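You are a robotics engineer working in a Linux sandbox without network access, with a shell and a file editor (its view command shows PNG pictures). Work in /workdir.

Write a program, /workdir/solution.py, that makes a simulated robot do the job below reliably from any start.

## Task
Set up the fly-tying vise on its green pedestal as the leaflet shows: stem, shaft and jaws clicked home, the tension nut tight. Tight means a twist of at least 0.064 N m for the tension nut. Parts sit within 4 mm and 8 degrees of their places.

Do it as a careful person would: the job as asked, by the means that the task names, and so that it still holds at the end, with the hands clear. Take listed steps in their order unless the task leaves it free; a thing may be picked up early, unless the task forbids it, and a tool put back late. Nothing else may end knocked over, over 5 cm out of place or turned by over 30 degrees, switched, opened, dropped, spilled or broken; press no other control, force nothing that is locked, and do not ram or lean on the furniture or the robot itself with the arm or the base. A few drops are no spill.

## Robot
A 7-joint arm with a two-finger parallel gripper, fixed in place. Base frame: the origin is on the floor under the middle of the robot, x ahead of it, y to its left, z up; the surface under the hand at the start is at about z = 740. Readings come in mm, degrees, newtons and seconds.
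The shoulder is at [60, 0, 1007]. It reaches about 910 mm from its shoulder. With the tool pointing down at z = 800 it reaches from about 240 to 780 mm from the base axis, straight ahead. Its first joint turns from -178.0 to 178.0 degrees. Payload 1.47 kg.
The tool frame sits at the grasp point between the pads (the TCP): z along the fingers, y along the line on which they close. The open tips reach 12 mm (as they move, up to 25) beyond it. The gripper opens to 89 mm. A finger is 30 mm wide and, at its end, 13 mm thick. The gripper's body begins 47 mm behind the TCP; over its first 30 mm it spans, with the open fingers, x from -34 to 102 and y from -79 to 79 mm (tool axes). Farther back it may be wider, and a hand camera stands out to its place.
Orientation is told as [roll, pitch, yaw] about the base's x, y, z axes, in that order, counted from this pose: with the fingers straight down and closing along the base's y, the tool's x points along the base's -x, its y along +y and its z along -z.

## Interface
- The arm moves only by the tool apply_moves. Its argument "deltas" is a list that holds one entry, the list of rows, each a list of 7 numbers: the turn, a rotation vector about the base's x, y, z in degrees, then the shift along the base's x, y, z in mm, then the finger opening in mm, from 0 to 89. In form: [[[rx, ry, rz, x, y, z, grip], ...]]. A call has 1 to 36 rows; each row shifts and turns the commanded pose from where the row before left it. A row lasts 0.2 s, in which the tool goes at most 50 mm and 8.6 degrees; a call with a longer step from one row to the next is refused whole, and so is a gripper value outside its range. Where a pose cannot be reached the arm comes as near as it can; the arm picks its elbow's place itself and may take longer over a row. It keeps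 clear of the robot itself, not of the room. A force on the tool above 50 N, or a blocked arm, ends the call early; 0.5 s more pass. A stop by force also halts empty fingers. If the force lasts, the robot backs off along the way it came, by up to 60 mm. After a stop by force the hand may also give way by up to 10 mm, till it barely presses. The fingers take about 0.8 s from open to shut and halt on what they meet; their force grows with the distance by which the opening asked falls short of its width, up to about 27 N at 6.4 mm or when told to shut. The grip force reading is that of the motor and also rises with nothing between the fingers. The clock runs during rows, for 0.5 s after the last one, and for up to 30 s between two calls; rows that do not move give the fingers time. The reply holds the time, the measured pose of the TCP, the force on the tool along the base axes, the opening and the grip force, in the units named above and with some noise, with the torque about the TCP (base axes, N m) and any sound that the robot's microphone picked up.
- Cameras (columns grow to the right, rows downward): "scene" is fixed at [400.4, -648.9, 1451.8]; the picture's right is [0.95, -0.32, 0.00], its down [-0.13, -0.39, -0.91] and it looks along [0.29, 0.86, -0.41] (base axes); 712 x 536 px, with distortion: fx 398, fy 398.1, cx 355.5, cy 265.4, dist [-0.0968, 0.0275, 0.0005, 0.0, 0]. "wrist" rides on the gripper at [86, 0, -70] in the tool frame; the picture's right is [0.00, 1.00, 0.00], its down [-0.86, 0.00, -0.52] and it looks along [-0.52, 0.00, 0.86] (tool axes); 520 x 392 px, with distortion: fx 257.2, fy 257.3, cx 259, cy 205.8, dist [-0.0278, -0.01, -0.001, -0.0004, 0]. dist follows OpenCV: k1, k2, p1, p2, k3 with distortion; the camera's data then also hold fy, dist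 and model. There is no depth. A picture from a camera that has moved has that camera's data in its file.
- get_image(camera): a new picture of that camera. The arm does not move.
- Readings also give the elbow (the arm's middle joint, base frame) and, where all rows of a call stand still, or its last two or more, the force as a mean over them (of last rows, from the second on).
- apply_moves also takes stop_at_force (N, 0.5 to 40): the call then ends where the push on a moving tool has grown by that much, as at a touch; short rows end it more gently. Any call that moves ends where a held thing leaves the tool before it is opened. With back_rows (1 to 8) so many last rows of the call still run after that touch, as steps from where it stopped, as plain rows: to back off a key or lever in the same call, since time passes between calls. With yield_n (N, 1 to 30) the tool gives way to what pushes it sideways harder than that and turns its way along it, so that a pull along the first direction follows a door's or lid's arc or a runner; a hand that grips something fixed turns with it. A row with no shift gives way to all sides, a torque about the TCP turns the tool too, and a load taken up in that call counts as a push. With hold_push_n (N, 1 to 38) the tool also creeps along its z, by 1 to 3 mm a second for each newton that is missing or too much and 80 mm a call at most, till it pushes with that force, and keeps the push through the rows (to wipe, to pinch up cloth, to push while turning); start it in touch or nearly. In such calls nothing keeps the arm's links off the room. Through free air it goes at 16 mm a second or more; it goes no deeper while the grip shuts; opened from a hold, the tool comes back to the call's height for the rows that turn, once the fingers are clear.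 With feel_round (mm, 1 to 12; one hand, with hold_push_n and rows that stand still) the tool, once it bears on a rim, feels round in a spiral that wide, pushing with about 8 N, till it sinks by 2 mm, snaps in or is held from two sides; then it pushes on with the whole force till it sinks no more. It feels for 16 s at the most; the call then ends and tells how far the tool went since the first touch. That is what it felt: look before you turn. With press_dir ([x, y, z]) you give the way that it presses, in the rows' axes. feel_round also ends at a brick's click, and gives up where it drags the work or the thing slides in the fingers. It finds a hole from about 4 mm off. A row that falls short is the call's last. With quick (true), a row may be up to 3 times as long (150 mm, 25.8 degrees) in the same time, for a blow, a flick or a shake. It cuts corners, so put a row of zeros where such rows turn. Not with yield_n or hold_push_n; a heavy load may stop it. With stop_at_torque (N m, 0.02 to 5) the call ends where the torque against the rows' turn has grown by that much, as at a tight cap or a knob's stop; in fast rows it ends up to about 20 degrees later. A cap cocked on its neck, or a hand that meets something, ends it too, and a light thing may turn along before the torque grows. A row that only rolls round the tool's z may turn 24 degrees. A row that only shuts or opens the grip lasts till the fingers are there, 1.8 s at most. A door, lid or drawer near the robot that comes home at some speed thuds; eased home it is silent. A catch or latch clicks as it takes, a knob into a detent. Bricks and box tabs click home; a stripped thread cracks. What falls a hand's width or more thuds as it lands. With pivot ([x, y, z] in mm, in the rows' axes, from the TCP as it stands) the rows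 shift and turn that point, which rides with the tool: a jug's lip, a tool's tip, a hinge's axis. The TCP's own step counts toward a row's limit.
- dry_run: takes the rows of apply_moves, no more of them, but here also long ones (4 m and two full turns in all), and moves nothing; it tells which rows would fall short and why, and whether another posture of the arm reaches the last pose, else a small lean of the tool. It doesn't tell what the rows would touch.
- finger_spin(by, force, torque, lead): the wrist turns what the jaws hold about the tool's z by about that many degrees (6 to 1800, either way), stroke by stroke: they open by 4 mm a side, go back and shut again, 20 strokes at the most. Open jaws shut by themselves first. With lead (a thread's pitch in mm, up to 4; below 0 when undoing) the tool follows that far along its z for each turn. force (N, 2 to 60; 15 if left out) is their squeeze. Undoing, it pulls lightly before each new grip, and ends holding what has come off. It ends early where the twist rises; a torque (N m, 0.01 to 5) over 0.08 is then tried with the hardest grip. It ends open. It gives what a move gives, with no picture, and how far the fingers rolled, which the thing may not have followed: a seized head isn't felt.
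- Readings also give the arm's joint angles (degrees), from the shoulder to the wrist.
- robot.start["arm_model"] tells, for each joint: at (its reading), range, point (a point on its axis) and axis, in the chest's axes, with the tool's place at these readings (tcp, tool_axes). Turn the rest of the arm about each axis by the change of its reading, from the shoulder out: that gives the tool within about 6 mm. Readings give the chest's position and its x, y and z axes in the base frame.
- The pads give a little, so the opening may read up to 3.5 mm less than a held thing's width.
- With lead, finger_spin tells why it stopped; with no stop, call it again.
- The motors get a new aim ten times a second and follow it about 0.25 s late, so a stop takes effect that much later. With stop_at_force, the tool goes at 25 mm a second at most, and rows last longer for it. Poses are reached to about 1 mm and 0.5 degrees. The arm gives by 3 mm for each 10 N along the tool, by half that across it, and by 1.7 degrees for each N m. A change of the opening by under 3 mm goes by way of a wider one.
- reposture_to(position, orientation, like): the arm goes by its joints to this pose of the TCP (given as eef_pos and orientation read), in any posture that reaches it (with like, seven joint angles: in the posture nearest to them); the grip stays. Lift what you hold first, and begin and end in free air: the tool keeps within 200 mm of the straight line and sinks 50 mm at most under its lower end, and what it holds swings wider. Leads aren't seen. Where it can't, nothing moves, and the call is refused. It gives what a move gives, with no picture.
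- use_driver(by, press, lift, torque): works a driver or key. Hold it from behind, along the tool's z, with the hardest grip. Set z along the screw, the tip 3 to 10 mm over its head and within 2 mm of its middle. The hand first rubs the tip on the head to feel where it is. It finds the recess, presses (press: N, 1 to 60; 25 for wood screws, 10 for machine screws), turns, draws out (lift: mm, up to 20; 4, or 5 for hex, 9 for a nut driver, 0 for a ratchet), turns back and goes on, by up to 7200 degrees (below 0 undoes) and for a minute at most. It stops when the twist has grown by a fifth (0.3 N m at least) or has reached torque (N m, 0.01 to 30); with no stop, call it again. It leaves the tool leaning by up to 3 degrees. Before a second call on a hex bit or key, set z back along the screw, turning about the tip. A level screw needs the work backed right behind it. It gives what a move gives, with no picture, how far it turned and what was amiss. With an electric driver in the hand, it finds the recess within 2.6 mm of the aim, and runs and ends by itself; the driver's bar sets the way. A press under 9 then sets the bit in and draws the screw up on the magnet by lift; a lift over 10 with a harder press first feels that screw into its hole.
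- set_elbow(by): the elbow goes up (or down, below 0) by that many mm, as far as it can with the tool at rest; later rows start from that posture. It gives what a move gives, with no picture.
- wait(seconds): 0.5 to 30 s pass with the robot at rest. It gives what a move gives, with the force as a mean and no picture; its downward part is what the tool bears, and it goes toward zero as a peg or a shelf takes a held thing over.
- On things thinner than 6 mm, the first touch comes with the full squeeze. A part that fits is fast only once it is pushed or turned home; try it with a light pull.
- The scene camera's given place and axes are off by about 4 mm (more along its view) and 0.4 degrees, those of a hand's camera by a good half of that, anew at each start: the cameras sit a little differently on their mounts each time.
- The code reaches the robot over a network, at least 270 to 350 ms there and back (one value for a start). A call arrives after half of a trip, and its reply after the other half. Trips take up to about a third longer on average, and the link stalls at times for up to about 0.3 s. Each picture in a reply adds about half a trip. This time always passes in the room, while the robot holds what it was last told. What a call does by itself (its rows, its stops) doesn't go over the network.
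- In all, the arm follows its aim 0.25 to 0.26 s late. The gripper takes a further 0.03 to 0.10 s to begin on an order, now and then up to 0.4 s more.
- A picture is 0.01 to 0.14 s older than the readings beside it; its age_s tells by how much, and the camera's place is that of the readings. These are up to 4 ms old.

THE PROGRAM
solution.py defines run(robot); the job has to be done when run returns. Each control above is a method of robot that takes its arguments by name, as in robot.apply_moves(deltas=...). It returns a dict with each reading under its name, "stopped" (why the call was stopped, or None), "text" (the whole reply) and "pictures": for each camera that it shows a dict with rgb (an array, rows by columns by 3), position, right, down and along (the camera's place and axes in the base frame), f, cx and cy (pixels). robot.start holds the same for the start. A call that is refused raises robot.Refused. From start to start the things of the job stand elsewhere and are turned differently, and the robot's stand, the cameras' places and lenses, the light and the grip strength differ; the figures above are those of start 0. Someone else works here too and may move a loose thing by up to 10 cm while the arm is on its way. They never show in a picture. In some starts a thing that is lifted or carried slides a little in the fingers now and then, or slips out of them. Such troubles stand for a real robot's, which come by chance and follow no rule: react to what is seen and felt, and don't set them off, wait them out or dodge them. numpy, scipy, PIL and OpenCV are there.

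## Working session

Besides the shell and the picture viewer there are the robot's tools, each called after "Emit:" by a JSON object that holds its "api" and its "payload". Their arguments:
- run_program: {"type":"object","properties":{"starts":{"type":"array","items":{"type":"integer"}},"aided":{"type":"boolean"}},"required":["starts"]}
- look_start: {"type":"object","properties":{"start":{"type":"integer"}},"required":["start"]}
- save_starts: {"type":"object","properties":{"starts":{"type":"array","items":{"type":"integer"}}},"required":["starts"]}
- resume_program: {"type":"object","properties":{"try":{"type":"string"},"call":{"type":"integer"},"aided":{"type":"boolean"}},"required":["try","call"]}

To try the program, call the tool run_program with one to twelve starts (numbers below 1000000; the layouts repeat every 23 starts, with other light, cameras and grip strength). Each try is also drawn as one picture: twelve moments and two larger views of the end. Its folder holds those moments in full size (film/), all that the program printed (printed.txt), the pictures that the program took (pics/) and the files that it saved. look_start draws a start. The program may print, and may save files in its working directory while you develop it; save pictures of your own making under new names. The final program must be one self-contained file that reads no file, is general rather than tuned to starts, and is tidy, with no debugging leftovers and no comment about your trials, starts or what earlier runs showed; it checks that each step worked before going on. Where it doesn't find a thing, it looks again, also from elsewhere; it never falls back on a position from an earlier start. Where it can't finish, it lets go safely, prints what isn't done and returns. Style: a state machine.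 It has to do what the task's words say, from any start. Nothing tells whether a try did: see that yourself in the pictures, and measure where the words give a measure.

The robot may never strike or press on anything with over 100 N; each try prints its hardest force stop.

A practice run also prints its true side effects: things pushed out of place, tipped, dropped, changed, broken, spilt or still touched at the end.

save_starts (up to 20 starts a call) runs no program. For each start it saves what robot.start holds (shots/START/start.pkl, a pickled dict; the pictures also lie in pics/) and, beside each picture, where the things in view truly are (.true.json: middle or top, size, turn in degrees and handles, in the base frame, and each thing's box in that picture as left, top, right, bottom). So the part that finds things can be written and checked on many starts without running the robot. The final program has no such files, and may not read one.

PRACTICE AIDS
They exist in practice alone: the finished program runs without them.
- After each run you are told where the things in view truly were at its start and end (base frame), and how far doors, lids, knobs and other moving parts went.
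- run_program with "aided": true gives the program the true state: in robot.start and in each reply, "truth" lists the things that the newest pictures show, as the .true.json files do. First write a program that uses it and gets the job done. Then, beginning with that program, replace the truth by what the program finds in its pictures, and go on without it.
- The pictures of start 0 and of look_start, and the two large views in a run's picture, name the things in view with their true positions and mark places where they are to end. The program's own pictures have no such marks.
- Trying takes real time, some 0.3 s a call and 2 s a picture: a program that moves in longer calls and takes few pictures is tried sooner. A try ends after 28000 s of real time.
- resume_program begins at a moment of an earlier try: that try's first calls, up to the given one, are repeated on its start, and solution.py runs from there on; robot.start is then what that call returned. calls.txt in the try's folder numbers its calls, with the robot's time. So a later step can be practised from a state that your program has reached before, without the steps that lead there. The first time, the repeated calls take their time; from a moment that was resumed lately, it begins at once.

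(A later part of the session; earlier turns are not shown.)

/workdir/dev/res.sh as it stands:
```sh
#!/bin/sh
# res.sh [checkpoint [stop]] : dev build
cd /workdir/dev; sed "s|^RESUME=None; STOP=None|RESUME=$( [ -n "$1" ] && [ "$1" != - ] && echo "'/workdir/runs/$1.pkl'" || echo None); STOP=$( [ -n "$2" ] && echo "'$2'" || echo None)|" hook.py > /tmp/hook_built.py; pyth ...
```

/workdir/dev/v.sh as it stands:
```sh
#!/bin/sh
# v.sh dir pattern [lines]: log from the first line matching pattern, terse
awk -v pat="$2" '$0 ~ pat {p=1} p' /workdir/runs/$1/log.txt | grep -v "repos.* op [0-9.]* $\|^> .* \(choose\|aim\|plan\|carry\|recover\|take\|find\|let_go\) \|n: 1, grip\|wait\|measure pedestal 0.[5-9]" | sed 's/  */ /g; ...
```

```bash
cd /workdir; cat runs/045_start7/log.txt | cut -c1-200 | head -60
```

```text
   234 wait {seconds: 0.5} t 390.0 [381.3, 326.7, 833.7] F [0.4, -0.5, 0.6] op 88.5 
> 234 choose None cpu 1
> 234 turn_pedestal stem cpu 1
 drags SSSSSSSS park [] 6s
> 234 drag stem cpu 7
   235 apply {sum: [0.0, 0.0, 0.0], n: 1, grip: 30.8} t 397.6 [381.3, 326.7, 833.7] F [-0.1, 0.7, -1.1] op 30.4 
   236 repos  t 399.7 [334.0, 268.8, 835.5] F [-0.3, 0.0, 0.3] op 30.4 
   237 repos  t 401.9 [279.6, 221.5, 828.5] F [0.8, -0.1, 0.0] op 30.4 
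   238 apply {stop_at_force: 4, sum: [0.0, 0.0, -45.0], n: 15, grip: 30.8} t 405.7 [279.2, 221.9, 785.7] F [0.0, -0.5, 0.4] op 30.4 
   239 apply {sum: [0.0, 0.0, 0.0], n: 1, grip: 0.0} t 407.2 [278.1, 222.5, 784.5] F [1.8, -2.1, 0.8] op 22.1 
   240 apply {stop_at_force: 30, sum: [14.8, -7.3, 3.4], n: 6, grip: 0.0} t 409.2 [290.6, 213.3, 785.1] F [-5.1, 1.2, -3.5] op 22.1 
   241 apply {stop_at_force: 30, sum: [15.5, -5.7, -0.0], n: 6, grip: 0.0} t 411.3 [305.6, 207.7, 785.1] F [-9.8, 0.6, -0.2] op 22.1 
   242 apply {stop_at_force: 30, sum: [16.0, -4.1, 0.0], n: 6, grip: 0.0} t 413.4 [320.0, 203.1, 784.1] F [-9.5, -0.1, -0.4] op 22.1 
   243 apply {stop_at_force: 30, sum: [16.4, -2.4, 0.0], n: 6, grip: 0.0} t 415.4 [337.7, 201.1, 784.9] F [-9.2, 1.2, -0.2] op 22.1 
   244 apply {sum: [0.0, 0.0, 0.0], n: 1, grip: 35.8} t 417.1 [337.7, 201.2, 785.0] F [0.1, 0.3, 0.2] op 36.1 
   245 apply {stop_at_force: 8, sum: [-0.0, -0.0, 60.0], n: 13, grip: 35.8} t 420.6 [343.0, 201.6, 847.2] F [-0.5, 0.0, 0.0] op 36.1 
> 245 turn_pedestal stem cpu 7
   246 repos  t 423.2 [383.3, 209.7, 840.7] F [-0.5, -0.9, 0.3] op 36.1 
   247 apply {sum: [0.0, 0.0, 0.0], n: 1, grip: 89.0} t 424.9 [383.5, 209.8, 841.1] F [0.5, -0.3, 0.2] op 88.7 
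   249 repos  t 427.5 [378.5, 242.2, 839.0] F [0.4, -0.4, -0.2] op 88.7 
   250 repos  t 429.5 [359.4, 264.1, 854.6] F [0.1, 0.0, 0.0] op 88.7 
   252 repos  t 431.9 [330.9, 247.4, 856.6] F [-0.2, 0.1, 0.3] op 88.7 
 measure pedestal 0.68 moved [-6.7 -1.9 -0. ] [0.  0.  0.9]  err [ 0.2  0.6 -0.2] 3
 drags SSSS park [] 1s
> 253 drag stem cpu 8
   254 apply {sum: [0.0, 0.0, 0.0], n: 1, grip: 30.8} t 435.2 [330.9, 247.5, 856.6] F [1.0, 0.1, 0.1] op 31.2 
   255 repos  t 437.5 [335.8, 200.5, 829.4] F [0.3, 0.0, -0.9] op 31.2 
   256 apply {stop_at_force: 4, sum: [0.0, 0.0, -45.0], n: 15, grip: 30.8} t 441.4 [336.4, 199.5, 784.5] F [0.2, 0.3, -0.8] op 31.2 
   257 apply {sum: [0.0, 0.0, 0.0], n: 1, grip: 0.0} t 442.8 [336.0, 199.5, 784.5] F [-0.8, 0.6, -0.9] op 21.6 
   258 apply {stop_at_force: 30, sum: [16.5, -0.4, 2.7], n: 6, grip: 0.0} t 444.9 [349.3, 197.4, 783.6] F [-6.9, -2.3, -2.8] op 21.6 
   259 apply {stop_at_force: 30, sum: [16.5, 1.3, 0.0], n: 6, grip: 0.0} t 446.9 [364.1, 199.6, 784.4] F [-7.8, -0.6, 0.2] op 21.6 
   260 apply {stop_at_force: 30, sum: [16.3, 3.0, 0.0], n: 6, grip: 0.0} t 449.0 [381.1, 201.8, 784.2] F [-9.4, -2.7, 1.1] op 21.6 
   261 apply {stop_at_force: 30, sum: [15.9, 4.7, 0.0], n: 6, grip: 0.0} t 451.1 [397.7, 205.5, 784.0] F [-8.8, -5.9, 0.3] op 21.6 
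   262 apply {sum: [0.0, 0.0, 0.0], n: 1, grip: 35.8} t 453.2 [397.9, 205.7, 784.1] F [-0.8, 0.2, 0.5] op 36.1 
   263 apply {stop_at_force: 8, sum: [-0.0, -0.0, 60.0], n: 13, grip: 35.8} t 456.6 [399.7, 207.7, 846.4] F [0.2, 0.4, 0.0] op 36.1 
> 263 turn_pedestal stem cpu 8
   264 repos  t 457.9 [390.7, 196.5, 841.4] F [0.3, -0.3, -0.4] op 36.1 
   265 apply {sum: [0.0, 0.0, 0.0], n: 1, grip: 89.0} t 459.4 [390.6, 196.5, 841.5] F [1.0, -0.4, 0.4] op 89.1 
   267 repos  t 461.6 [397.3, 241.6, 839.6] F [-0.8, -0.6, 0.2] op 89.1 
   268 repos  t 463.3 [393.3, 270.8, 855.9] F [0.4, 0.2, 0.5] op 89.1 
   270 repos  t 465.7 [406.6, 251.8, 904.1] F [0.0, 0.5, 0.4] op 89.1 
   271 repos  t 466.8 [406.6, 251.8, 854.7] F [-0.6, -0.4, -0.1] op 89.1 
 measure pedestal 0.66 moved [-5.1 -4.6 -0. ] [0.  0.  1.1]  err [ 0.4 -0.2 -0.2] 3
 drags  park ['washer'] 6s
> 272 choose stem cpu 14
```

```bash
cd /workdir/dev; ls ../runs/042_start4/ck0298.pkl; ./res.sh 042_start4/ck0298 turned; cat wl.py; cat t_sim.py; cat q.py; ls worlds
```

```text
../runs/042_start4/ck0298.pkl
RESUME='/workdir/runs/042_start4/ck0298.pkl'; STOP='turned'
from sv import *
def loadworld(s):
    poses,mount,cloth,top=pickle.load(open(f'/workdir/dev/worlds/w{s}.pkl','rb')); w=World()
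    T=survey(s)[1]
    for n,at in poses.items():
        sh=PARTS[n].shape if n in PARTS else {**BOARDS,'pedestal':PEDESTAL,'leaflet':LEAFLET}[n]
        w.put(n,sh,at)
    for n,(b,seat,_) in HOLDERS.items(): w.put(n,PARTS[n].shape,w.poses[b]@seat)
    from truth import TN
    for n,p in PARTS.items():
        if n in HOLDERS: continue
        at=w.poses[n].copy(); c=apply(at,p.shape.middle); t=min(find(T,TN[n]),key=lambda t:norm(c-t['centre']))
        if t['tilt']==0 and p.spins>4: at[:3,:3]=np.eye(3); at[:3,3]=vec(*t['centre'])-p.shape.middle
        cl=apply(at,p.shape.cloud); low=(cl[:,2]-w.level(cl,-1)).min()
        if low<3: at[2,3]-=low
        w.put(n,p.shape,at)
    c=max(cv2.findContours(np.uint8(top),cv2.RETR_EXTERNAL,cv2.CHAIN_APPROX_NONE)[0],key=len)[:,0]; w.border=CELLS[c[:,1],c[:,0]]
    return w
from wl import *
import sys
def desc(T):
    tool=T.at@T.grasp.tool; return 'g%.1f c%.1f l%.0f/%.0f%s'%(T.grasp.cost,T.cost,angle_between(tool[:3,2],-Z),angle_between((T.goal@T.grasp.tool)[:3,2],-Z),' s%d'%T.short if T.short else '')
def park(w,n,avoid,out):
    t=time.time();T=plan_parking(w,PARTS[n],avoid); out.append('PARK %s %s %.0fs'%(n,desc(T) if T else 'FAIL',time.time()-t))
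    if T: w.put(n,PARTS[n].shape,T.goal)
for s in map(int,sys.argv[1:]):
    w=loadworld(s); out=[]; t0=time.time()
    for n,p in PARTS.items():
        if n=='stem':
            t=time.time(); D=plan_drags(w)
            if D is None: out.append('NO DRAG PLAN %.0fs'%(time.time()-t))
            else:
                steps,block=D; at=steps[-1][1] if steps else w.poses['pedestal']; line=at[:3,3]-SHOULDER
                out.append('DRAG %s ->r%.0f a%.0f %.0fs'%(''.join('S' if h is AT_SOCKET else 'R' for h,_ in steps),norm(line[:2]),wrap(bearing(at[:3,0])-bearing(line)),time.time()-t))
                for b in block: park(w,b,[w.poses['pedestal']]+[a for _,a in steps],out)
                w.move_pedestal(at)
            for b in list(awkward_parts(w,w.poses['pedestal'],[m for m in PARTS if m not in HOLDERS])): park(w,b,[w.poses['pedestal']],out)
        t=time.time(); T=plan_fitting(w,p)
        if not T and not can_take(w,p):
            b=blocker(w,p); out.append('blocker %s %.0fs'%(b,time.time()-t))
            if b: park(w,b,[w.poses['pedestal']],out); T=plan_fitting(w,p)
        if not T:
            park(w,n,[w.poses['pedestal']],out); T=plan_fitting(w,p)
        if not T or T.cost>1.5 or time.time()-t>5 or '-v' in sys.argv[0] or s==1: out.append('%s %s %.0fs'%(n,desc(T) if T else 'FAIL',time.time()-t))
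        w.mount(n,w.goal(p)[0])
    print(s,'%.0fs'%(time.time()-t0),' | '.join(out),flush=True)
import sys,glob,pickle,time
src=''.join(open(f).read()+'\n' for f in sorted(glob.glob('/workdir/src/*.py')))
exec(compile(src,'src','exec'))
exec(open('/workdir/dev/hook.py').read().split('_measure=Job.measure')[0])
class Stub:
    Refused=KeyError
    start={'opening':89,'stopped':None,'joint angles':[0,0,0,90,0,90,0],'text':'','orientation':[0,0,0],'eef_pos':[400,0,1000]}
def load(f):
    z=pickle.load(open(f if f[0]=='/' else '/workdir/runs/'+f,'rb')); J=Job(Stub()); P=[]; more={}
    if len(z)==3:
        for d in z[0]:
            p=Picture.__new__(Picture); p.__dict__.update(d); p.maps={}; P.append(p)
        more=z[2]; z=z[1]
    thaw(J,z); return J,P,more
class R: n=0

import json
def shots(run,last,count):
    fs=sorted(glob.glob('/workdir/runs/%s/pics/*_wrist.png'%run),key=lambda f:int(f.split('/')[-1].split('_')[0]))
    fs=[f for f in fs if int(f.split('/')[-1].split('_')[0])<=last][-count:]
    return [Picture({**json.load(open(f[:-3]+'json')),'rgb':cv2.imread(f)[:,:,::-1].copy()}) for f in fs]
def shots_by_call(run,last,count):
    calls=[l.split() for l in open('/workdir/runs/%s/calls.txt'%run)]
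    fs=sorted(glob.glob('/workdir/runs/%s/pics/*_wrist.png'%run),key=lambda f:int(f.split('/')[-1].split('_')[0]))
    n=sum(1 for c in calls if c[0].isdigit() and int(c[0])<=last and c[-1]=='get_image'); tot=sum(1 for c in calls if c[-1]=='get_image')
    off=len(fs)-tot
    return [Picture({**json.load(open(f[:-3]+'json')),'rgb':cv2.imread(f)[:,:,::-1].copy()}) for f in fs[:n+off][-count:]]
w0.pkl
w1.pkl
w10.pkl
w11.pkl
w12.pkl
w13.pkl
w14.pkl
w15.pkl
w16.pkl
w17.pkl
w18.pkl
w19.pkl
w2.pkl
w20.pkl
w21.pkl
w22.pkl
w3.pkl
w4.pkl
w5.pkl
w6.pkl
w7.pkl
w8.pkl
w9.pkl
```

Emit:
{"api": "resume_program", "payload": {"try": "042_start4", "call": 298, "aided": true}}

```text
start 4: the program ran to its end; ended at 824 s after 179 calls; force stops 0; side effects: none; picture: runs/046_start4/film.png
truly, at the start (base frame, mm): vise pedestal middle [533.0, 262.0, 759.0], turned 63.0 degrees; thread spool middle [101.0, 613.0, 754.0], turned -55.0 degrees; thread spool middle [388.0, 296.0, 754.0], turned -91.0 degrees; stacker cup middle [556.0, -10.0, 756.0], turned 65.0 degrees; stacker funnel middle [703.0, 333.0, 758.0], turned -62.0 degrees; stop collar middle [186.0, 661.0, 745.0], turned 141.0 degrees; bobbin cradle middle [618.0, 428.0, 784.0], turned 143.0 degrees; spacer sleeve middle [308.0, 506.0, 756.0], turned -55.0 degrees; sight plate arm middle [446.0, 424.0, 751.0], turned -108.0 degrees; sight plate middle [354.0, 608.0, 779.0], turned -45.0 degrees; vise head middle [712.0, 187.0, 769.0], turned -129.0 degrees; friction washer middle [772.0, 166.0, 750.0], turned -8.0 degrees; crank handle middle [492.0, 100.0, 746.0], turned 65.0 degrees; vise stem middle [294.0, 654.0, 824.0], turned -45.0 degrees; rotary shaft middle [813.0, 106.0, 770.0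], turned -129.0 degrees; tension nut middle [674.0, 57.0, 761.0], turned -39.0 degrees
truly, at the end (base frame, mm): vise pedestal middle [485.0, 248.0, 759.0], turned 118.0 degrees; thread spool middle [519.0, 226.0, 766.0], turned -3.0 degrees; thread spool middle [521.0, 264.0, 770.0], turned -73.0 degrees; stacker cup middle [588.0, 207.0, 749.0], turned 84.0 degrees; stacker funnel middle [587.0, 194.0, 750.0], turned 89.0 degrees; stop collar middle [186.0, 661.0, 745.0], turned 141.0 degrees; bobbin cradle middle [618.0, 428.0, 784.0], turned 143.0 degrees; spacer sleeve middle [308.0, 506.0, 756.0], turned -55.0 degrees; sight plate arm middle [446.0, 424.0, 751.0], turned -108.0 degrees; sight plate middle [354.0, 608.0, 779.0], turned -45.0 degrees; vise head middle [712.0, 187.0, 769.0], turned -129.0 degrees; crank handle middle [492.0, 100.0, 746.0], turned 65.0 degrees; vise stem middle [294.0, 654.0, 824.0], turned -45.0 degrees; rotary shaft middle [813.0, 106.0, 770.0], turned -129.0 degrees; tension nut middle [674.0, 57.0, 761.0], turned -39.0 degrees; stem parts board middle [294.0, 520.0, 754.0], turned -45.0 degrees
stem: the fingers met something on their way
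stem: the fingers met something on their way
stem: the fingers met something on their way
stem: the fingers met something on their way
calls 477 t 824 cpu 49 real 419
```

```bash
cd /workdir; cat src/f_plan.py src/h_grasp.py
```

```text
# ---------------------------------------------------------------------------
# What stands where, and moves and views that keep clear of it.
# ---------------------------------------------------------------------------

OPEN_MARGINS = vec(1.5, 1.5, 1.5, 1.5, 4, 4, 5, 5, 5, 5)    # for each of the hand's boxes
SHUT_MARGINS = vec(0.2, 0.2, 0.2, 0.2, 1, 1, 4, 4, 4, 4)
FINGER_PLAY = 9.0
LIFT = 45.0
BEHIND = -45.0              # the elbow stays ahead of this
MAST = vec(-105, 170)       # the camera mast on the robot's stand


class World:
    def __init__(self):
        self.shapes, self.poses = {}, {}
        self.mounted = []               # the parts that are on the pedestal
        self.floor = TABLE              # the hand stays above this
        self.border = np.zeros((0, 3))  # points round the known part of the table
        self.cloth = None               # the table's colour
        self.handled = set()            # the parts that the hand has taken
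        self.blanks = []                # parts, and places where they only seemed to be
        self.misses = []                # where the finger tips were in grasps that failed
        self.cache = {}

    def copy(self):
        other = copy.copy(self)
        other.shapes, other.poses, other.mounted = dict(self.shapes), dict(self.poses), list(self.mounted)
        other.cache = {}
        return other

    def without(self, name):
        if name not in self.cache:
            other = self.copy()
            other.drop(name)
            self.cache[name] = other
        return self.cache[name]

    def put(self, name, shape, at):
        self.shapes[name], self.poses[name] = shape, at
        self.cache = {}

    def drop(self, name):
        self.shapes.pop(name, None), self.poses.pop(name, None)
        self.mounted = [other for other in self.mounted if other != name]
        self.cache = {}

    def mount(self, name, at):
        self.drop(name)
        self.put(name, PARTS[name].shape, at)
        self.mounted.append(name)

    def move(self, name, at):
        """Moves a thing, and with it all that is mounted on it."""
        motion = at @ inverse(self.poses[name])
        self.put(name, self.shapes[name], at)
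        for other in self.mounted:
            if PARTS[other].base == name:
                self.move(other, motion @ self.poses[other])

    def goal(self, part):
        """The part's place and its way there, going by the thing that it sits on."""
        vise = self.poses[part.base]
        if part.base != "pedestal":
            vise = vise @ inverse(PARTS[part.base].goal)
        return vise @ part.goal, vise[:3, :3] @ part.way

    def in_holder(self, name):
        if name not in HOLDERS or name not in self.poses:
            return False
        board, seat, _ = HOLDERS[name]
        middle = PARTS[name].shape.middle
        return norm(apply(self.poses[name], middle) - apply(self.poses[board] @ seat, middle)) < 8

    def pull(self, name):
        """The move that frees a part of its holder."""
        return -HOLDERS[name][2] * self.poses[name][:3, 0] if self.in_holder(name) else np.zeros(3)

    def cloud(self, skip=()):
        if skip not in self.cache:
            clouds = [apply(self.poses[name], shape.cloud) for name, shape in self.shapes.items() if name not in skip]
            self.cache[skip] = np.vstack(clouds + [np.zeros((1, 3))])
        return self.cache[skip]

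    def level(self, points, grow=0.0):
        """The height of what lies under each point: table, board or pedestal."""
        heights = np.full(len(points), self.floor)
        slabs = [(name, vec(BOARD_SIDE, BOARD_SIDE), BOARD_TOP) for name in BOARDS]
        for name, size, top in slabs + [("pedestal", PEDESTAL_SIZE[:2], PEDESTAL_SIZE[2])]:
            if name in self.poses:
                over = (np.abs(apply(inverse(self.poses[name]), points)[:, :2]) < size / 2 + grow).all(1)
                heights[over] = np.maximum(heights[over], TABLE + top)
        return heights

    def height(self, shape, at):
        """How far a thing's lowest point is above what lies under it."""
        cloud = apply(at, shape.cloud)
        return (cloud[:, 2] - self.level(cloud, -2)).min()

    def on_table(self, point):
        return cv2.pointPolygonTest(np.float32(self.border[:, :2]), floats(point[:2]), False) > 0

    def screens(self, point, skip=(), within=130):
        """The things near a point that may hide it."""
        return [(shape, self.poses[name]) for name, shape in self.shapes.items() if name not in skip
                and np.linalg.norm(apply(self.poses[name], shape.cloud) - point, axis=1).min() < within]

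    def box_room(self, at, boxes, margins):
        """How much farther than their margins the boxes are from all things."""
        corners = apply(at, box_corners(boxes).reshape(-1, 3))
        heights = (corners[:, 2] - self.level(corners, 1.0)).reshape(-1, 8).min(1)
        room = (heights - np.where(margins > 1.5, margins, 0.2)).min()
        if room >= 0:
            cloud = self.cloud()
            near = cloud[((cloud > corners.min(0) - 30) & (cloud < corners.max(0) + 30)).all(1)]
            if len(near):
                room = min(room, (box_distances(boxes, apply(inverse(at), near)).min(1) - margins).min())
        return min(room, 25.0)

    def hand_room(self, tool, opening, margins=OPEN_MARGINS):
        return self.box_room(tool, hand_boxes(opening), margins)

    def arm_room(self, joints):
        tool, (_, elbow, wrist, flange) = forward(joints)
        centres = np.array([elbow, (elbow + wrist) / 2, (elbow + 3 * wrist) / 4, wrist, flange,
                            flange - 55 * tool[:3, 2], flange - 110 * tool[:3, 2]])
        radii = vec(75, 65, 65, 75, 55, 55, 60)
        cloud = self.cloud()
        cloud = cloud[cloud[:, 2] > centres[:, 2].min() - 100]
        room = min((centres[:, 2] - radii - self.floor - 20).min(), elbow[0] - BEHIND)
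        room = min(room, (np.linalg.norm(centres[:, :2] - MAST, axis=1) - vec(110, 120, *[135] * 5)).min())
        if len(cloud):
            room = min(room, (np.linalg.norm(cloud - centres[:, None], axis=2).min(1) - radii).min())
        ends = np.vstack([centres[3:], apply(tool, [(0, 0, 0), (90, 0, -85)])])
        trunk = np.c_[ends[:, :2] - SHOULDER[:2], np.maximum(ends[:, 2] - SHOULDER[2] - 40, 0)]
        return min(room, np.linalg.norm(trunk, axis=1).min() - 175)

    def room(self, joints, opening, load=None):
        """Room of the arm and hand, and of a load given as (shape, pose in the hand)."""
        tool = forward(joints)[0]
        room = min(self.arm_room(joints) + 10, self.hand_room(tool, opening))
        if load and room >= 0:
            room = min(room, self.load_room(load[0], tool @ load[1]))
        return room

    def load_room(self, shape, at):
        return self.box_room(at, shape.bounds, np.full(len(shape.bounds), 2.0))

    def posture(self, tool, near=None, loyalty=400.0):
        """The best posture for a pose, and its cost; None if there is none."""
        options = postures(tool)
        if len(options):
            costs = strain(options)
            if near is not None:
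                costs = costs + np.abs(options - near).max(1) / loyalty
            for k in np.argsort(costs)[:48:8]:
                if self.arm_room(options[k]) >= 0:
                    return options[k], costs[k]
        return None

    def route(self, start, goal, opening, load=None):
        """Postures that lead from start to goal, farther out if need be."""
        def ways_out(joints):
            """Lengths and stops of the straight ways up, or back, from a posture."""
            tool, options = forward(joints)[0], [(0, [joints])]
            margin = min(self.room(joints, opening, load) - 2, 10)
            for way in [Z] + [-tool[:3, 2]] * int(tool[2, 2] > -0.97):
                stops = [joints]
                for length in (50, 110, 190):
                    found = self.posture(shift(length * way) @ tool, stops[-1], 20.0)
                    if not found or strain(found[0]) > strain(joints) + 2.5 or not passable(stops[-1], found[0], margin):
                        break
                    stops = stops + [found[0]]
                    options.append((length, stops))
            return options

        def passable(first, second, margin):
            ends = [self.room(joints, opening, load) - 3 for joints in (first, second)]
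            count = int(np.abs(second - first).max() / 2.5) + 2
            shares = np.arange(1, count) / count
            return all(self.room(first + (second - first) * share, opening, load)
                       >= min(margin, ends[0] + 120 * share, ends[1] + 120 * (1 - share))
                       for share in shares[np.argsort(np.arange(count - 1) % 4, kind="stable")])

        if passable(start, goal, 18):
            return stages([start, goal])
        ends = sorted(product(ways_out(start), ways_out(goal)), key=lambda pair: pair[0][0] + pair[1][0])
        middle = (start + goal) / 2
        home = vec(bearing(forward(start)[0][:3, 3] + forward(goal)[0][:3, 3] - 2 * SHOULDER), -15, 0, 85,
                   middle[4], 60, middle[6])
        for margin, via in product((18, 6), ([], [home])):
            for (_, first), (_, last) in ends:
                across = [first[-1], *via, last[-1]]
                if all(passable(a, b, margin) for a, b in zip(across, across[1:])):
                    return stages(first + via + last[::-1])
        raise NoWay("no clear way for the arm")

    def views(self, target, count, distance, start, skip, leans, load):
        """Postures from which the hand's camera sees a point from several sides."""
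        options = []
        for side, lean in product(np.arange(0, 360, 30) + RANDOM.uniform(0, 30), leans):
            for farther in (0, 20, 45, 75):
                tool = view_pose(target, side, lean, distance + farther)
                if all(self.hand_room(tool, opening) > 12 for opening in (WIDE_OPEN, 0)) and (
                        not load or self.load_room(load[0], tool @ load[1]) > 12):
                    found = self.posture(tool, start)
                    if found and found[1] < 4:
                        options.append((found[1] + farther / 50 + lean / 100, found[0],
                                        apply(tool, CAMERA_MOUNT[:3, 3])))
                    break
        screens = self.screens(target, skip)
        options = [(cost + 3 * any(shape.hides(apply(inverse(at), [target]), apply(inverse(at), eye), 3)[0]
                                   for shape, at in screens), joints, eye) for cost, joints, eye in options]
        chosen, eyes = [], []
        while options and len(chosen) < count:
            def merit(option):
                spread = min([angle_between(option[2] - target, eye - target) for eye in eyes] + [55])
                return spread / 18 - option[0]
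            _, joints, eye = options.pop(max(range(len(options)), key=lambda k: merit(options[k])))
            chosen.append(joints), eyes.append(eye)
        return sorted(chosen, key=lambda joints: joints[6], reverse=bool(start[6] > 0))


def view_pose(target, side, lean, distance):
    """The tool's pose with its camera on that side of the target, which it sees
    above the fingers."""
    axes = frame(-Z * np.cos(np.radians(lean)) - heading(side) * np.sin(np.radians(lean)), heading(side))
    return pose(target - axes @ (CAMERA_MOUNT[:3, 3] + distance * unit(vec(-0.22, 0, 1))), axes)


def survey_pose(reach, side, tilt):
    """The tool's pose for a picture from high above the table, tilted outward."""
    outward = heading(side)
    axes = frame(-Z * np.cos(np.radians(tilt)) + outward * np.sin(np.radians(tilt)), outward)
    eye = vec(*SHOULDER[:2], TABLE + 285 + 0.7 * tilt) + reach * outward
    return pose(eye - axes @ CAMERA_MOUNT[:3, 3], axes)
# ---------------------------------------------------------------------------
# Planning how a part gets from where it lies to where it is wanted.
# ---------------------------------------------------------------------------

PAD_CHAMFER = 2.0
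PAD_SLACK = 2.0     # the pads keep so far clear of whatever stands out beside them
FIRM = 2.2          # a grasp that costs more only serves to lay a part down again


@dataclass(eq=False)
class Grasp:
    tool: np.ndarray        # the tool's pose in the part's frame
    width: float
    cost: float
    fitting: bool           # whether the part may be put on with it


@cache
def grasps(part):
    """All ways to hold the part, the best first."""
    found = []
    leans = (0, 5, 10, 17, 25, 33, 45, 60, 75, 90, 120, 150)
    for pinch, lean in product(part.pinches, {sign * lean for lean in leans for sign in (1, -1)} | {180}):
        line = np.linspace(pinch.start, pinch.end, 41)
        length, tip = norm(line[-1] - line[0]), tip_reach(pinch.width)
        boxes, margins = hand_boxes(pinch.width + 2.8), SHUT_MARGINS[:, None]
        boxes[:4, :, 0] += (-PAD_SLACK, PAD_SLACK)
        approach = rotation(pinch.across * lean) @ pinch.approach
        axes = frame(approach, np.cross(pinch.across, approach))
        local = line @ axes
        for aside, beyond in product((0, 5, -5, 9, -9, 12, -12, 14, -14), (12, 6, 2, -0.3, -1.2, -3, -6, -10)):
            origin = vec(local[20, 0] - aside, local[20, 1], local[:, 2].max() + beyond - tip)
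            behind_tip = origin[2] + tip - local[:, 2]
            off_middle = np.abs(local[:, 0] - origin[0])[(behind_tip > PAD_CHAMFER) & (behind_tip < 38)]
            held, tool = length * (off_middle < 14.5).sum() / len(line), pose(axes @ origin, axes)
            if held < pinch.least or off_middle.min() > 10 or (
                    box_distances(boxes, apply(inverse(tool), part.shape.cloud)) < margins).any():
                continue
            cost = (pinch.cost + abs(lean) / 60 + abs(aside) / 30 + abs(beyond + 1.2) / 40
                    + 1.5 * max(0, 1 - held / min(length - 3.2, 16)))
            fitting = cost < FIRM if part.spare is None else (lean % 180, aside, -beyond) == (0, 0, part.spare)
            found += [Grasp(tool @ turn(Z, half), pinch.width, cost, fitting) for half in (0, 180)[:1 + part.spins % 2]]
    return sorted(found, key=lambda grasp: grasp.cost)


@dataclass
class Transfer:
    grasp: Grasp
    at: np.ndarray          # the part's pose now, and
    goal: np.ndarray        # its pose then, both as the grasp takes it
    way: np.ndarray
    depth: float
    above: np.ndarray       # the posture from which the hand comes down
    before: np.ndarray      # the posture from which the part goes on
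    short: float            # how far short of its goal the hand has to let go
    cost: float


def reachable(world, tool, others):
    """The cost of a pose, and the posture at the first of the others, if the
    arm can go straight between it and each of them."""
    there, found = world.posture(tool), []
    for other in others if there else ():
        found.append(world.posture(other, there[0], 20.0))
        if not found[-1] or np.abs(found[-1][0] - there[0]).max() > 42:
            return None
    return there and (there[1], found[0][0])


def pick_posture(world, tool, width, pull):
    """The cost of grasping with this pose, and the posture that starts it."""
    if tool[2, 2] > 0.02 or abs(tool[2, 1]) > 0.6:
        return None
    opening, room = min(width + FINGER_PLAY, WIDE_OPEN), 2.0
    for stop in [tool @ shift(0, 0, -back) for back in (0, 12, 28, LIFT)]:
        if (room := min(room, world.hand_room(stop, opening))) < 0:
            return None
    found = reachable(world, tool, [tool @ shift(0, 0, -LIFT), shift(pull + LIFT * Z) @ tool])
    tips = finger_tips(tool, width)
    doubt = sum(max(0, 3 - cdist(tips, other).min(1).mean() / 4) for other in world.misses)
    return found and (found[0] + (2 - room) / 4 + doubt, found[1])


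def place_posture(world, tool, width, way, depth, shorts):
    """The cost of putting a part on along way, the posture that starts it, and
    how far short of home the part must be let go. A short below zero asks for room to spare."""
    if tool[2, 2] > 0.3:
        return None
    opening = min(width + FINGER_PLAY, WIDE_OPEN)
    for short in shorts:
        end = shift(-short * way) @ tool
        if world.hand_room(end, opening) >= 0 and world.hand_room(end, width, SHUT_MARGINS) >= 0:
            stops = [shift(-back * way) @ tool for back in np.linspace(depth + 30, short, 5)[:-1]]
            stops += [end @ shift(0, 0, -back) for back in (25, LIFT)]
            found = all(world.hand_room(stop, opening) >= 0 for stop in stops) and reachable(
                world, end, [stops[0], stops[-1]])
            return (found[0] + max(short, 0) / 40, found[1], max(short, 0)) if found else None
    return None


def picks(world, part, grasp):
    """The ways to take the part with this grasp: cost, first posture and the part's pose."""
    at, without, pull = world.poses[part.name], world.without(part.name), world.pull(part.name)
    for twin in part.twins:
        tool = at @ twin @ grasp.tool
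        found = pick_posture(world, tool, grasp.width, pull)
        if found and all(without.hand_room(shift(pull + up * Z) @ tool, grasp.width, SHUT_MARGINS) >= 0
                         for up in (0, 15, 30, LIFT)):
            yield *found, at @ twin


def can_lift(world, part):
    raised = shift(world.pull(part.name) + LIFT * Z) @ world.poses[part.name]
    return world.without(part.name).load_room(part.shape, raised) >= 0


def can_take(world, part):
    return can_lift(world, part) and any(any(picks(world, part, grasp)) for grasp in grasps(part))


def plan_transfer(world, part, goals, way, depth, shorts, choice, enough):
    """The best of the grasps that suits both where the part lies and one of
    the goals; the search ends once a plan costs less than enough. A part that
    is not in the world is in the hand already."""
    best, without, in_hand = None, world.without(part.name), part.name not in world.poses
    for grasp in choice if in_hand or can_lift(world, part) else ():
        if best and best.cost < max(grasp.cost + 0.3, enough):
            break
        starts = [(0, np.zeros(7), None)] if in_hand else list(picks(world, part, grasp))
        ends = [(*found, goal) for goal in (goals if starts else ())
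                if (found := place_posture(without, goal @ grasp.tool, grasp.width, way, depth, shorts))]
        for start, end in product(starts, ends):
            cost = grasp.cost + (start[0] + end[0]) / 2 + abs(start[1][6] - end[1][6]) / 1500
            if not best or cost < best.cost:
                best = Transfer(grasp, start[2], end[3], way, depth, start[1], end[1], end[2], cost)
    return best


def plan_fitting(world, part, choice, enough=0.0):
    """A transfer of the part to its place on the vise."""
    goal, way = world.goal(part)
    shorts = (-2,) if part.name in CLICKING else range(0, 32, 4) if part.depth > 60 else (0, 1.5, 3)
    return plan_transfer(world, part, [goal @ twin for twin in part.twins], way, part.depth, shorts,
                         [grasp for grasp in choice if grasp.fitting], enough)


def free_poses(world, part, up, avoid, count=8):
    """Roomy places within easy reach for the part to rest in, away from the
    pedestal at any of the poses to avoid."""
    rest = resting_poses(part, [up])[0]
    others = KDTree(np.vstack([world.cloud((part.name,)), world.border])[:, :2])
    vise = KDTree(np.vstack([apply(at, PEDESTAL.cloud) for at in avoid])[:, :2])
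    ahead, rated = bearing(avoid[0][:3, 3] - SHOULDER), []
    for reach, side, yaw in RANDOM.uniform((330, -55, 0), (620, 55, 360), (600, 3)):
        spot = SHOULDER + reach * heading(ahead + side)
        spot[2] = world.level(spot[None])[0]
        at = shift(spot) @ turn(Z, yaw) @ rest
        points = apply(at, part.shape.cloud[::4])[:, :2]
        room = min(others.query(points)[0].min(), vise.query(points)[0].min() - 70, 45)
        if room > 12 and world.on_table(spot):
            rated.append((room - abs(reach - 480) / 15, at))
    return [at for _, at in sorted(rated, key=lambda pair: -pair[0])[:count]]


def plan_parking(world, part, choice, avoid):
    """A transfer that lays the part down where it is easier to take. One that
    is in the hand is laid down any way up if need be."""
    ups = [Z] if part.name not in HOLDERS or part.name == NUT else []
    others = [part.ups[k] for k in 1 + RANDOM.permutation(len(part.ups) - 1)]
    if part.name in world.poses:
        ups += sorted(others, key=lambda up: world.poses[part.name][2, :3] @ up > 0.9)
    else:
        ups += others + [-choice[0].tool[:3, 2]]
    for up in ups:
        rests = [at @ twin for at in free_poses(world, part, up, avoid, 3 if part.spins > 4 else 8)
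                 for twin in part.twins]
        shorts = (0, 1.5) if np.ptp(part.shape.cloud @ up) > 14 else (0, 2, 4, 7)
        transfer = plan_transfer(world, part, rests, -Z, 0, range(0, 21, 3) if up is ups[-1] else shorts, choice, 2)
        if transfer:
            return transfer
    return None


def can_place(world, part):
    return bool(plan_fitting(world.without(part.name), part, grasps(part), np.inf))


def blocker(world, part, able, spot):
    """The loose part near the spot without which the hand would be able to move this one."""
    def distance(name):
        return norm(apply(world.poses[name], PARTS[name].mark) - spot)
    others = [name for name in PARTS if name in world.poses and name not in (part.name, *world.mounted)]
    return next((name for name in sorted(others, key=distance)[:4] if able(world.without(name), part)), None)
```

```bash
cd /workdir/dev; W=170 ./v.sh 046_start4 "." 120
```

```text
> 299 turn_pedestal stem cpu 1
 drags RRRRRRRRSSSSS park [] 8s
> 299 drag stem cpu 8
 303 {saf: 4, sum: [-0.0, -0.0, -40.0], n: 14, grip: 34.6} [478.3, 224.9, 788.1] F [-0.2, -0.6, 0.2] op 34.2 stopped in row 14: touch; the commanded pose now lies on the 
! SETBACK 303 drag stem the fingers met something on their way
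 305 {saf: 8, sum: [-0.5, -0.1, 39.1], n: 8, grip: 34.6} [478.2, 224.8, 829.6] F [0.2, 0.0, -0.3] op 34.8 
> 305 turn_pedestal stem cpu 9
 measure pedestal 0.27 moved [ 2.1 -0.8 -0. ] [-0. 0. 6.3] err [ 2.4 -2.7 -0.2] 3
 drags SRRRRRRRSSSSS park [] 4s
> 314 drag stem cpu 13
 318 {saf: 4, sum: [0.0, -0.0, -45.0], n: 16, grip: 30.8} [495.2, 347.4, 783.0] F [-0.2, -0.7, -0.8] op 30.8 
 320 {saf: 30, sum: [16.3, -3.0, 2.7], n: 6} [505.3, 345.5, 783.2] F [-6.3, 1.0, -2.8] op 22.1 
 322 {saf: 8, sum: [-0.0, 0.0, 60.0], n: 12, grip: 35.8} [510.7, 344.7, 846.9] F [0.3, 0.4, 0.5] op 36.0 
> 322 turn_pedestal stem cpu 13
 measure pedestal 0.43 moved [-4.2 0.7 -0. ] [-0. 0. 0.6] err [ 0.3 -0.6 -0.2] 3
 measure pedestal 0.43 moved [-4.3 0.7 -0. ] [-0. 0. 0.6] err [ 0.3 -0.6 -0.2] 3
 drags RRRRRRRSSSSS park [] 4s
> 330 drag stem cpu 17
 333 repos [489.1, 224.9, 832.4] F [-1.9, -1.6, 8.6] op 34.8 FORCE
 334 {saf: 4, sum: [0.0, -0.0, -40.0], n: 14, grip: 34.6} [489.3, 224.5, 832.5] F [-0.9, 0.5, 1.7] op 34.4 stopped in row 3: touch; the commanded pose now lies on the row
! SETBACK 334 drag stem the fingers met something on their way
 336 {saf: 8, sum: [-0.3, 0.4, -5.2], n: 2, grip: 34.6} [488.7, 224.7, 832.9] F [0.2, 0.4, -0.5] op 33.9 stopped in row 2: touch; the commanded pose now lies on the row's
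> 336 turn_pedestal stem cpu 17
 measure pedestal 0.46 moved [ 0.2 0.1 -0. ] [-0. 0. 0.2] err [ 0.6 -0.5 -0.2] 3
 measure pedestal 0.46 moved [ 0.2 0.1 -0. ] [-0. 0. 0.2] err [ 0.6 -0.5 -0.2] 3
 drags RRRRRRRSSSSS park [] 4s
> 350 drag stem cpu 20
 353 repos [490.0, 223.9, 832.1] F [-2.1, -0.7, 8.5] op 35.0 FORCE
 354 {saf: 4, sum: [0.0, -0.0, -40.0], n: 14, grip: 34.6} [488.8, 225.0, 832.4] F [-1.2, 0.3, 1.2] op 34.8 stopped in row 2: touch; the commanded pose now lies on the row
! SETBACK 354 drag stem the fingers met something on their way
> 356 survey stem cpu 20
 stock 14 missing [] True
> 391 turn_pedestal stem cpu 31
 measure pedestal 0.48 moved [-0.1 -0.2 -0. ] [-0. 0. -0.2] err [ 0.4 -0.7 -0.2] 3
 measure pedestal 0.48 moved [-0.1 -0.2 -0. ] [-0. 0. -0.2] err [ 0.4 -0.7 -0.2] 3
 drags RRRRRRRSSSSS park [] 4s
> 399 drag stem cpu 34
 402 repos [488.0, 224.2, 832.8] F [-2.7, -1.0, 7.2] op 35.0 FORCE
 403 {saf: 4, sum: [0.0, -0.0, -40.0], n: 14, grip: 34.6} [487.5, 223.7, 832.3] F [0.1, -0.4, 0.8] op 34.6 stopped in row 3: touch; the commanded pose now lies on the row
! SETBACK 403 drag stem the fingers met something on their way
> 405 turn_pedestal stem cpu 34
 drags RRRRRRRSSSSS park [] 3s
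> 415 drag stem cpu 38
 419 {saf: 4, sum: [0.0, -0.0, -40.0], n: 14, grip: 34.6} [487.4, 224.0, 787.4] F [-0.7, 0.0, 0.1] op 34.9 
 420 {saf: 2, sum: [0.0, -0.0, -8.9], n: 13, grip: 34.6} [487.3, 223.8, 779.7] F [0.6, 0.4, 1.0] op 34.9 stopped in row 12: touch; the commanded pose now lies on the row'
 422 {saf: 30, sum: [19.1, -0.9, 3.0], n: 7} [500.1, 223.8, 781.2] F [-10.7, -2.0, 2.0] op 25.3 
 423 {saf: 30, sum: [18.3, 1.2, -0.0], n: 7} [516.8, 223.1, 781.4] F [-11.4, -3.3, 3.1] op 25.3 
 424 {saf: 30, sum: [18.1, 3.1, -0.0], n: 7} [535.9, 227.6, 781.2] F [-12.8, -2.5, 2.6] op 25.3 
 425 {saf: 30, sum: [17.6, 4.9, -0.0], n: 7} [553.1, 231.1, 780.7] F [-9.9, -3.4, 1.0] op 25.3 
 427 {saf: 8, sum: [-0.0, 0.0, 60.0], n: 13, grip: 39.6} [561.0, 230.9, 843.3] F [0.2, -0.4, 0.4] op 39.1 
> 427 turn_pedestal stem cpu 38
 drags SSSSSSSSS park [] 2s
> 440 drag stem cpu 40
 443 {saf: 4, sum: [0.0, -0.0, -45.0], n: 16, grip: 30.8} [523.6, 348.1, 785.8] F [0.8, -0.3, -0.2] op 30.1 
 445 {saf: 30, sum: [2.3, -11.8, 3.2], n: 5} [521.5, 341.7, 786.7] F [-0.1, 8.0, -4.9] op 22.0 
 446 {saf: 30, sum: [-16.1, -4.0, 0.0], n: 6} [509.3, 333.3, 786.3] F [4.1, 5.2, -1.0] op 22.0 
 447 {saf: 30, sum: [3.5, -11.5, 0.0], n: 5} [508.8, 326.2, 786.1] F [-1.9, 9.1, 0.3] op 22.0 
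 448 {saf: 30, sum: [-15.6, -5.6, 0.0], n: 6} [498.0, 317.1, 785.9] F [3.5, 5.5, 1.1] op 22.0 
 450 {saf: 8, sum: [-0.0, 0.0, 60.0], n: 13, grip: 35.8} [498.6, 315.0, 847.0] F [-0.2, 0.3, -0.3] op 35.9 
> 450 turn_pedestal stem cpu 40
 drags SSSSS park [] 2s
> 458 drag stem cpu 42
 461 {saf: 4, sum: [0.0, -0.0, -45.0], n: 16, grip: 30.8} [498.0, 319.3, 784.6] F [-0.3, -0.4, 0.4] op 30.8 
 463 {saf: 30, sum: [-14.8, -7.4, 3.5], n: 6} [484.0, 311.1, 785.1] F [3.6, 2.9, -3.1] op 21.8 
 464 {saf: 30, sum: [-14.0, -8.9, 0.0], n: 6} [469.1, 303.0, 786.6] F [4.6, 3.7, -6.3] op 21.8 
 465 {saf: 30, sum: [-13.0, -10.3, 0.0], n: 6} [455.6, 293.1, 785.3] F [4.2, 5.1, -4.6] op 21.8 
 466 {saf: 30, sum: [-11.8, -11.6, 0.0], n: 6} [445.7, 283.5, 787.4] F [4.9, 5.4, -4.9] op 21.8 
 468 {saf: 8, sum: [-0.0, 0.0, 60.0], n: 13, grip: 35.8} [443.3, 279.2, 848.3] F [-0.4, 0.0, -0.8] op 35.7 
> 468 turn_pedestal stem cpu 42
 drags park ['washer'] 7s
```

View /workdir/runs/046_start4/film.png

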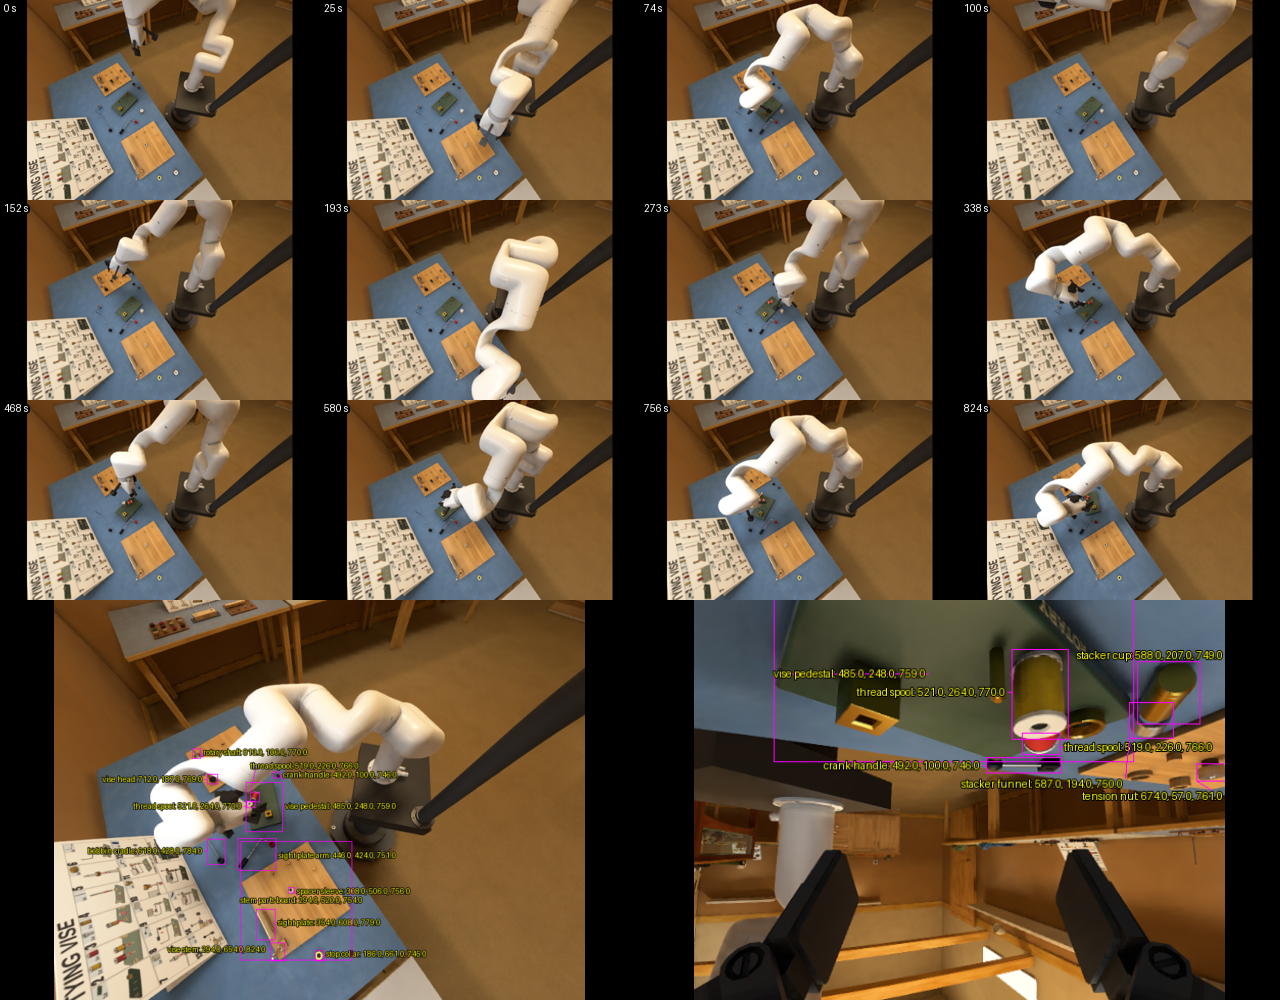

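```bash
cd /workdir/runs; ls 046_start4 | head -30; ls 046_start4/film 046_start4/pics | head -40; grep -n "^> 2[0-9][0-9]\|^> 3[0-2][0-9]\|drags\|SETBACK" 042_start4/log.txt | head -40
```

```text
calls.txt
ck0299.pkl
ck0305.pkl
ck0322.pkl
ck0336.pkl
ck0391.pkl
ck0405.pkl
ck0427.pkl
ck0450.pkl
ck0468.pkl
ck0477.pkl
f0314_turn_pedestal_pedestal.jpg
f0330_turn_pedestal_pedestal.jpg
f0350_turn_pedestal_pedestal.jpg
f0399_turn_pedestal_pedestal.jpg
film
film.png
log.txt
p0314_turn_pedestal_pedestal.pkl
p0391_survey.pkl
pics
printed.txt
solution.py
046_start4/film:
00_0s.png
01_25s.png
02_74s.png
03_100s.png
04_152s.png
05_193s.png
06_273s.png
07_338s.png
08_468s.png
09_580s.png
10_756s.png
11_824s.png

046_start4/pics:
339_wrist.json
339_wrist.png
351_wrist.json
351_wrist.png
354_wrist.json
354_wrist.png
357_wrist.json
357_wrist.png
369_wrist.json
369_wrist.png
371_wrist.json
371_wrist.png
374_wrist.json
374_wrist.png
387_wrist.json
387_wrist.png
392_wrist.json
392_wrist.png
395_wrist.json
395_wrist.png
408_wrist.json
408_wrist.png
410_wrist.json
410_wrist.png
415_wrist.json
38:! SETBACK 55 calibrate None the pedestal is not where it was
187:> 212 choose yellow spool cpu 35
188:> 212 aim stacker cup cpu 35
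189:> 212 find stacker cup cpu 35
198:> 222 plan stacker cup cpu 36
200:> 222 take stacker cup cpu 36
208:> 230 carry stacker cup cpu 36
212:> 233 put_on stacker cup cpu 36
214:> 234 let_go stacker cup cpu 36
218:> 237 choose stacker cup cpu 36
219:> 237 check stacker cup cpu 36
231:> 252 choose stacker cup cpu 37
232:> 252 aim stacker funnel cpu 37
233:> 252 find stacker funnel cpu 37
243:> 263 plan stacker funnel cpu 38
245:> 263 take stacker funnel cpu 38
255:> 273 carry stacker funnel cpu 39
261:> 278 put_on stacker funnel cpu 39
263:> 279 let_go stacker funnel cpu 39
267:> 282 choose stacker funnel cpu 39
268:> 282 check stacker funnel cpu 39
281:> 298 choose stacker funnel cpu 40
282:> 298 turn_pedestal stem cpu 40
283: drags RRRRRRRRSSSSS park [] 7s
284:> 298 drag stem cpu 47
292:! SETBACK 305 drag stem the pedestal does not slide
293:> 305 recover stem cpu 47
297:> 308 choose stem cpu 47
298:> 308 turn_pedestal stem cpu 47
306: drags RRRRRRRRSSSS park [] 2s
307:> 317 drag stem cpu 50
315:! SETBACK 324 drag stem the pedestal does not slide
316:> 324 recover stem cpu 50
320:> 327 choose stem cpu 50
321:> 327 turn_pedestal stem cpu 50
335: drags RRRRRRRSSSSS park [] 3s
344:! SETBACK 349 drag stem the pedestal does not slide
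381: drags RRRRRRSSSSS park [] 2s
390:! SETBACK 404 drag stem the pedestal does not slide
404: drags RRRRRRRRSSSS park [] 2s
```

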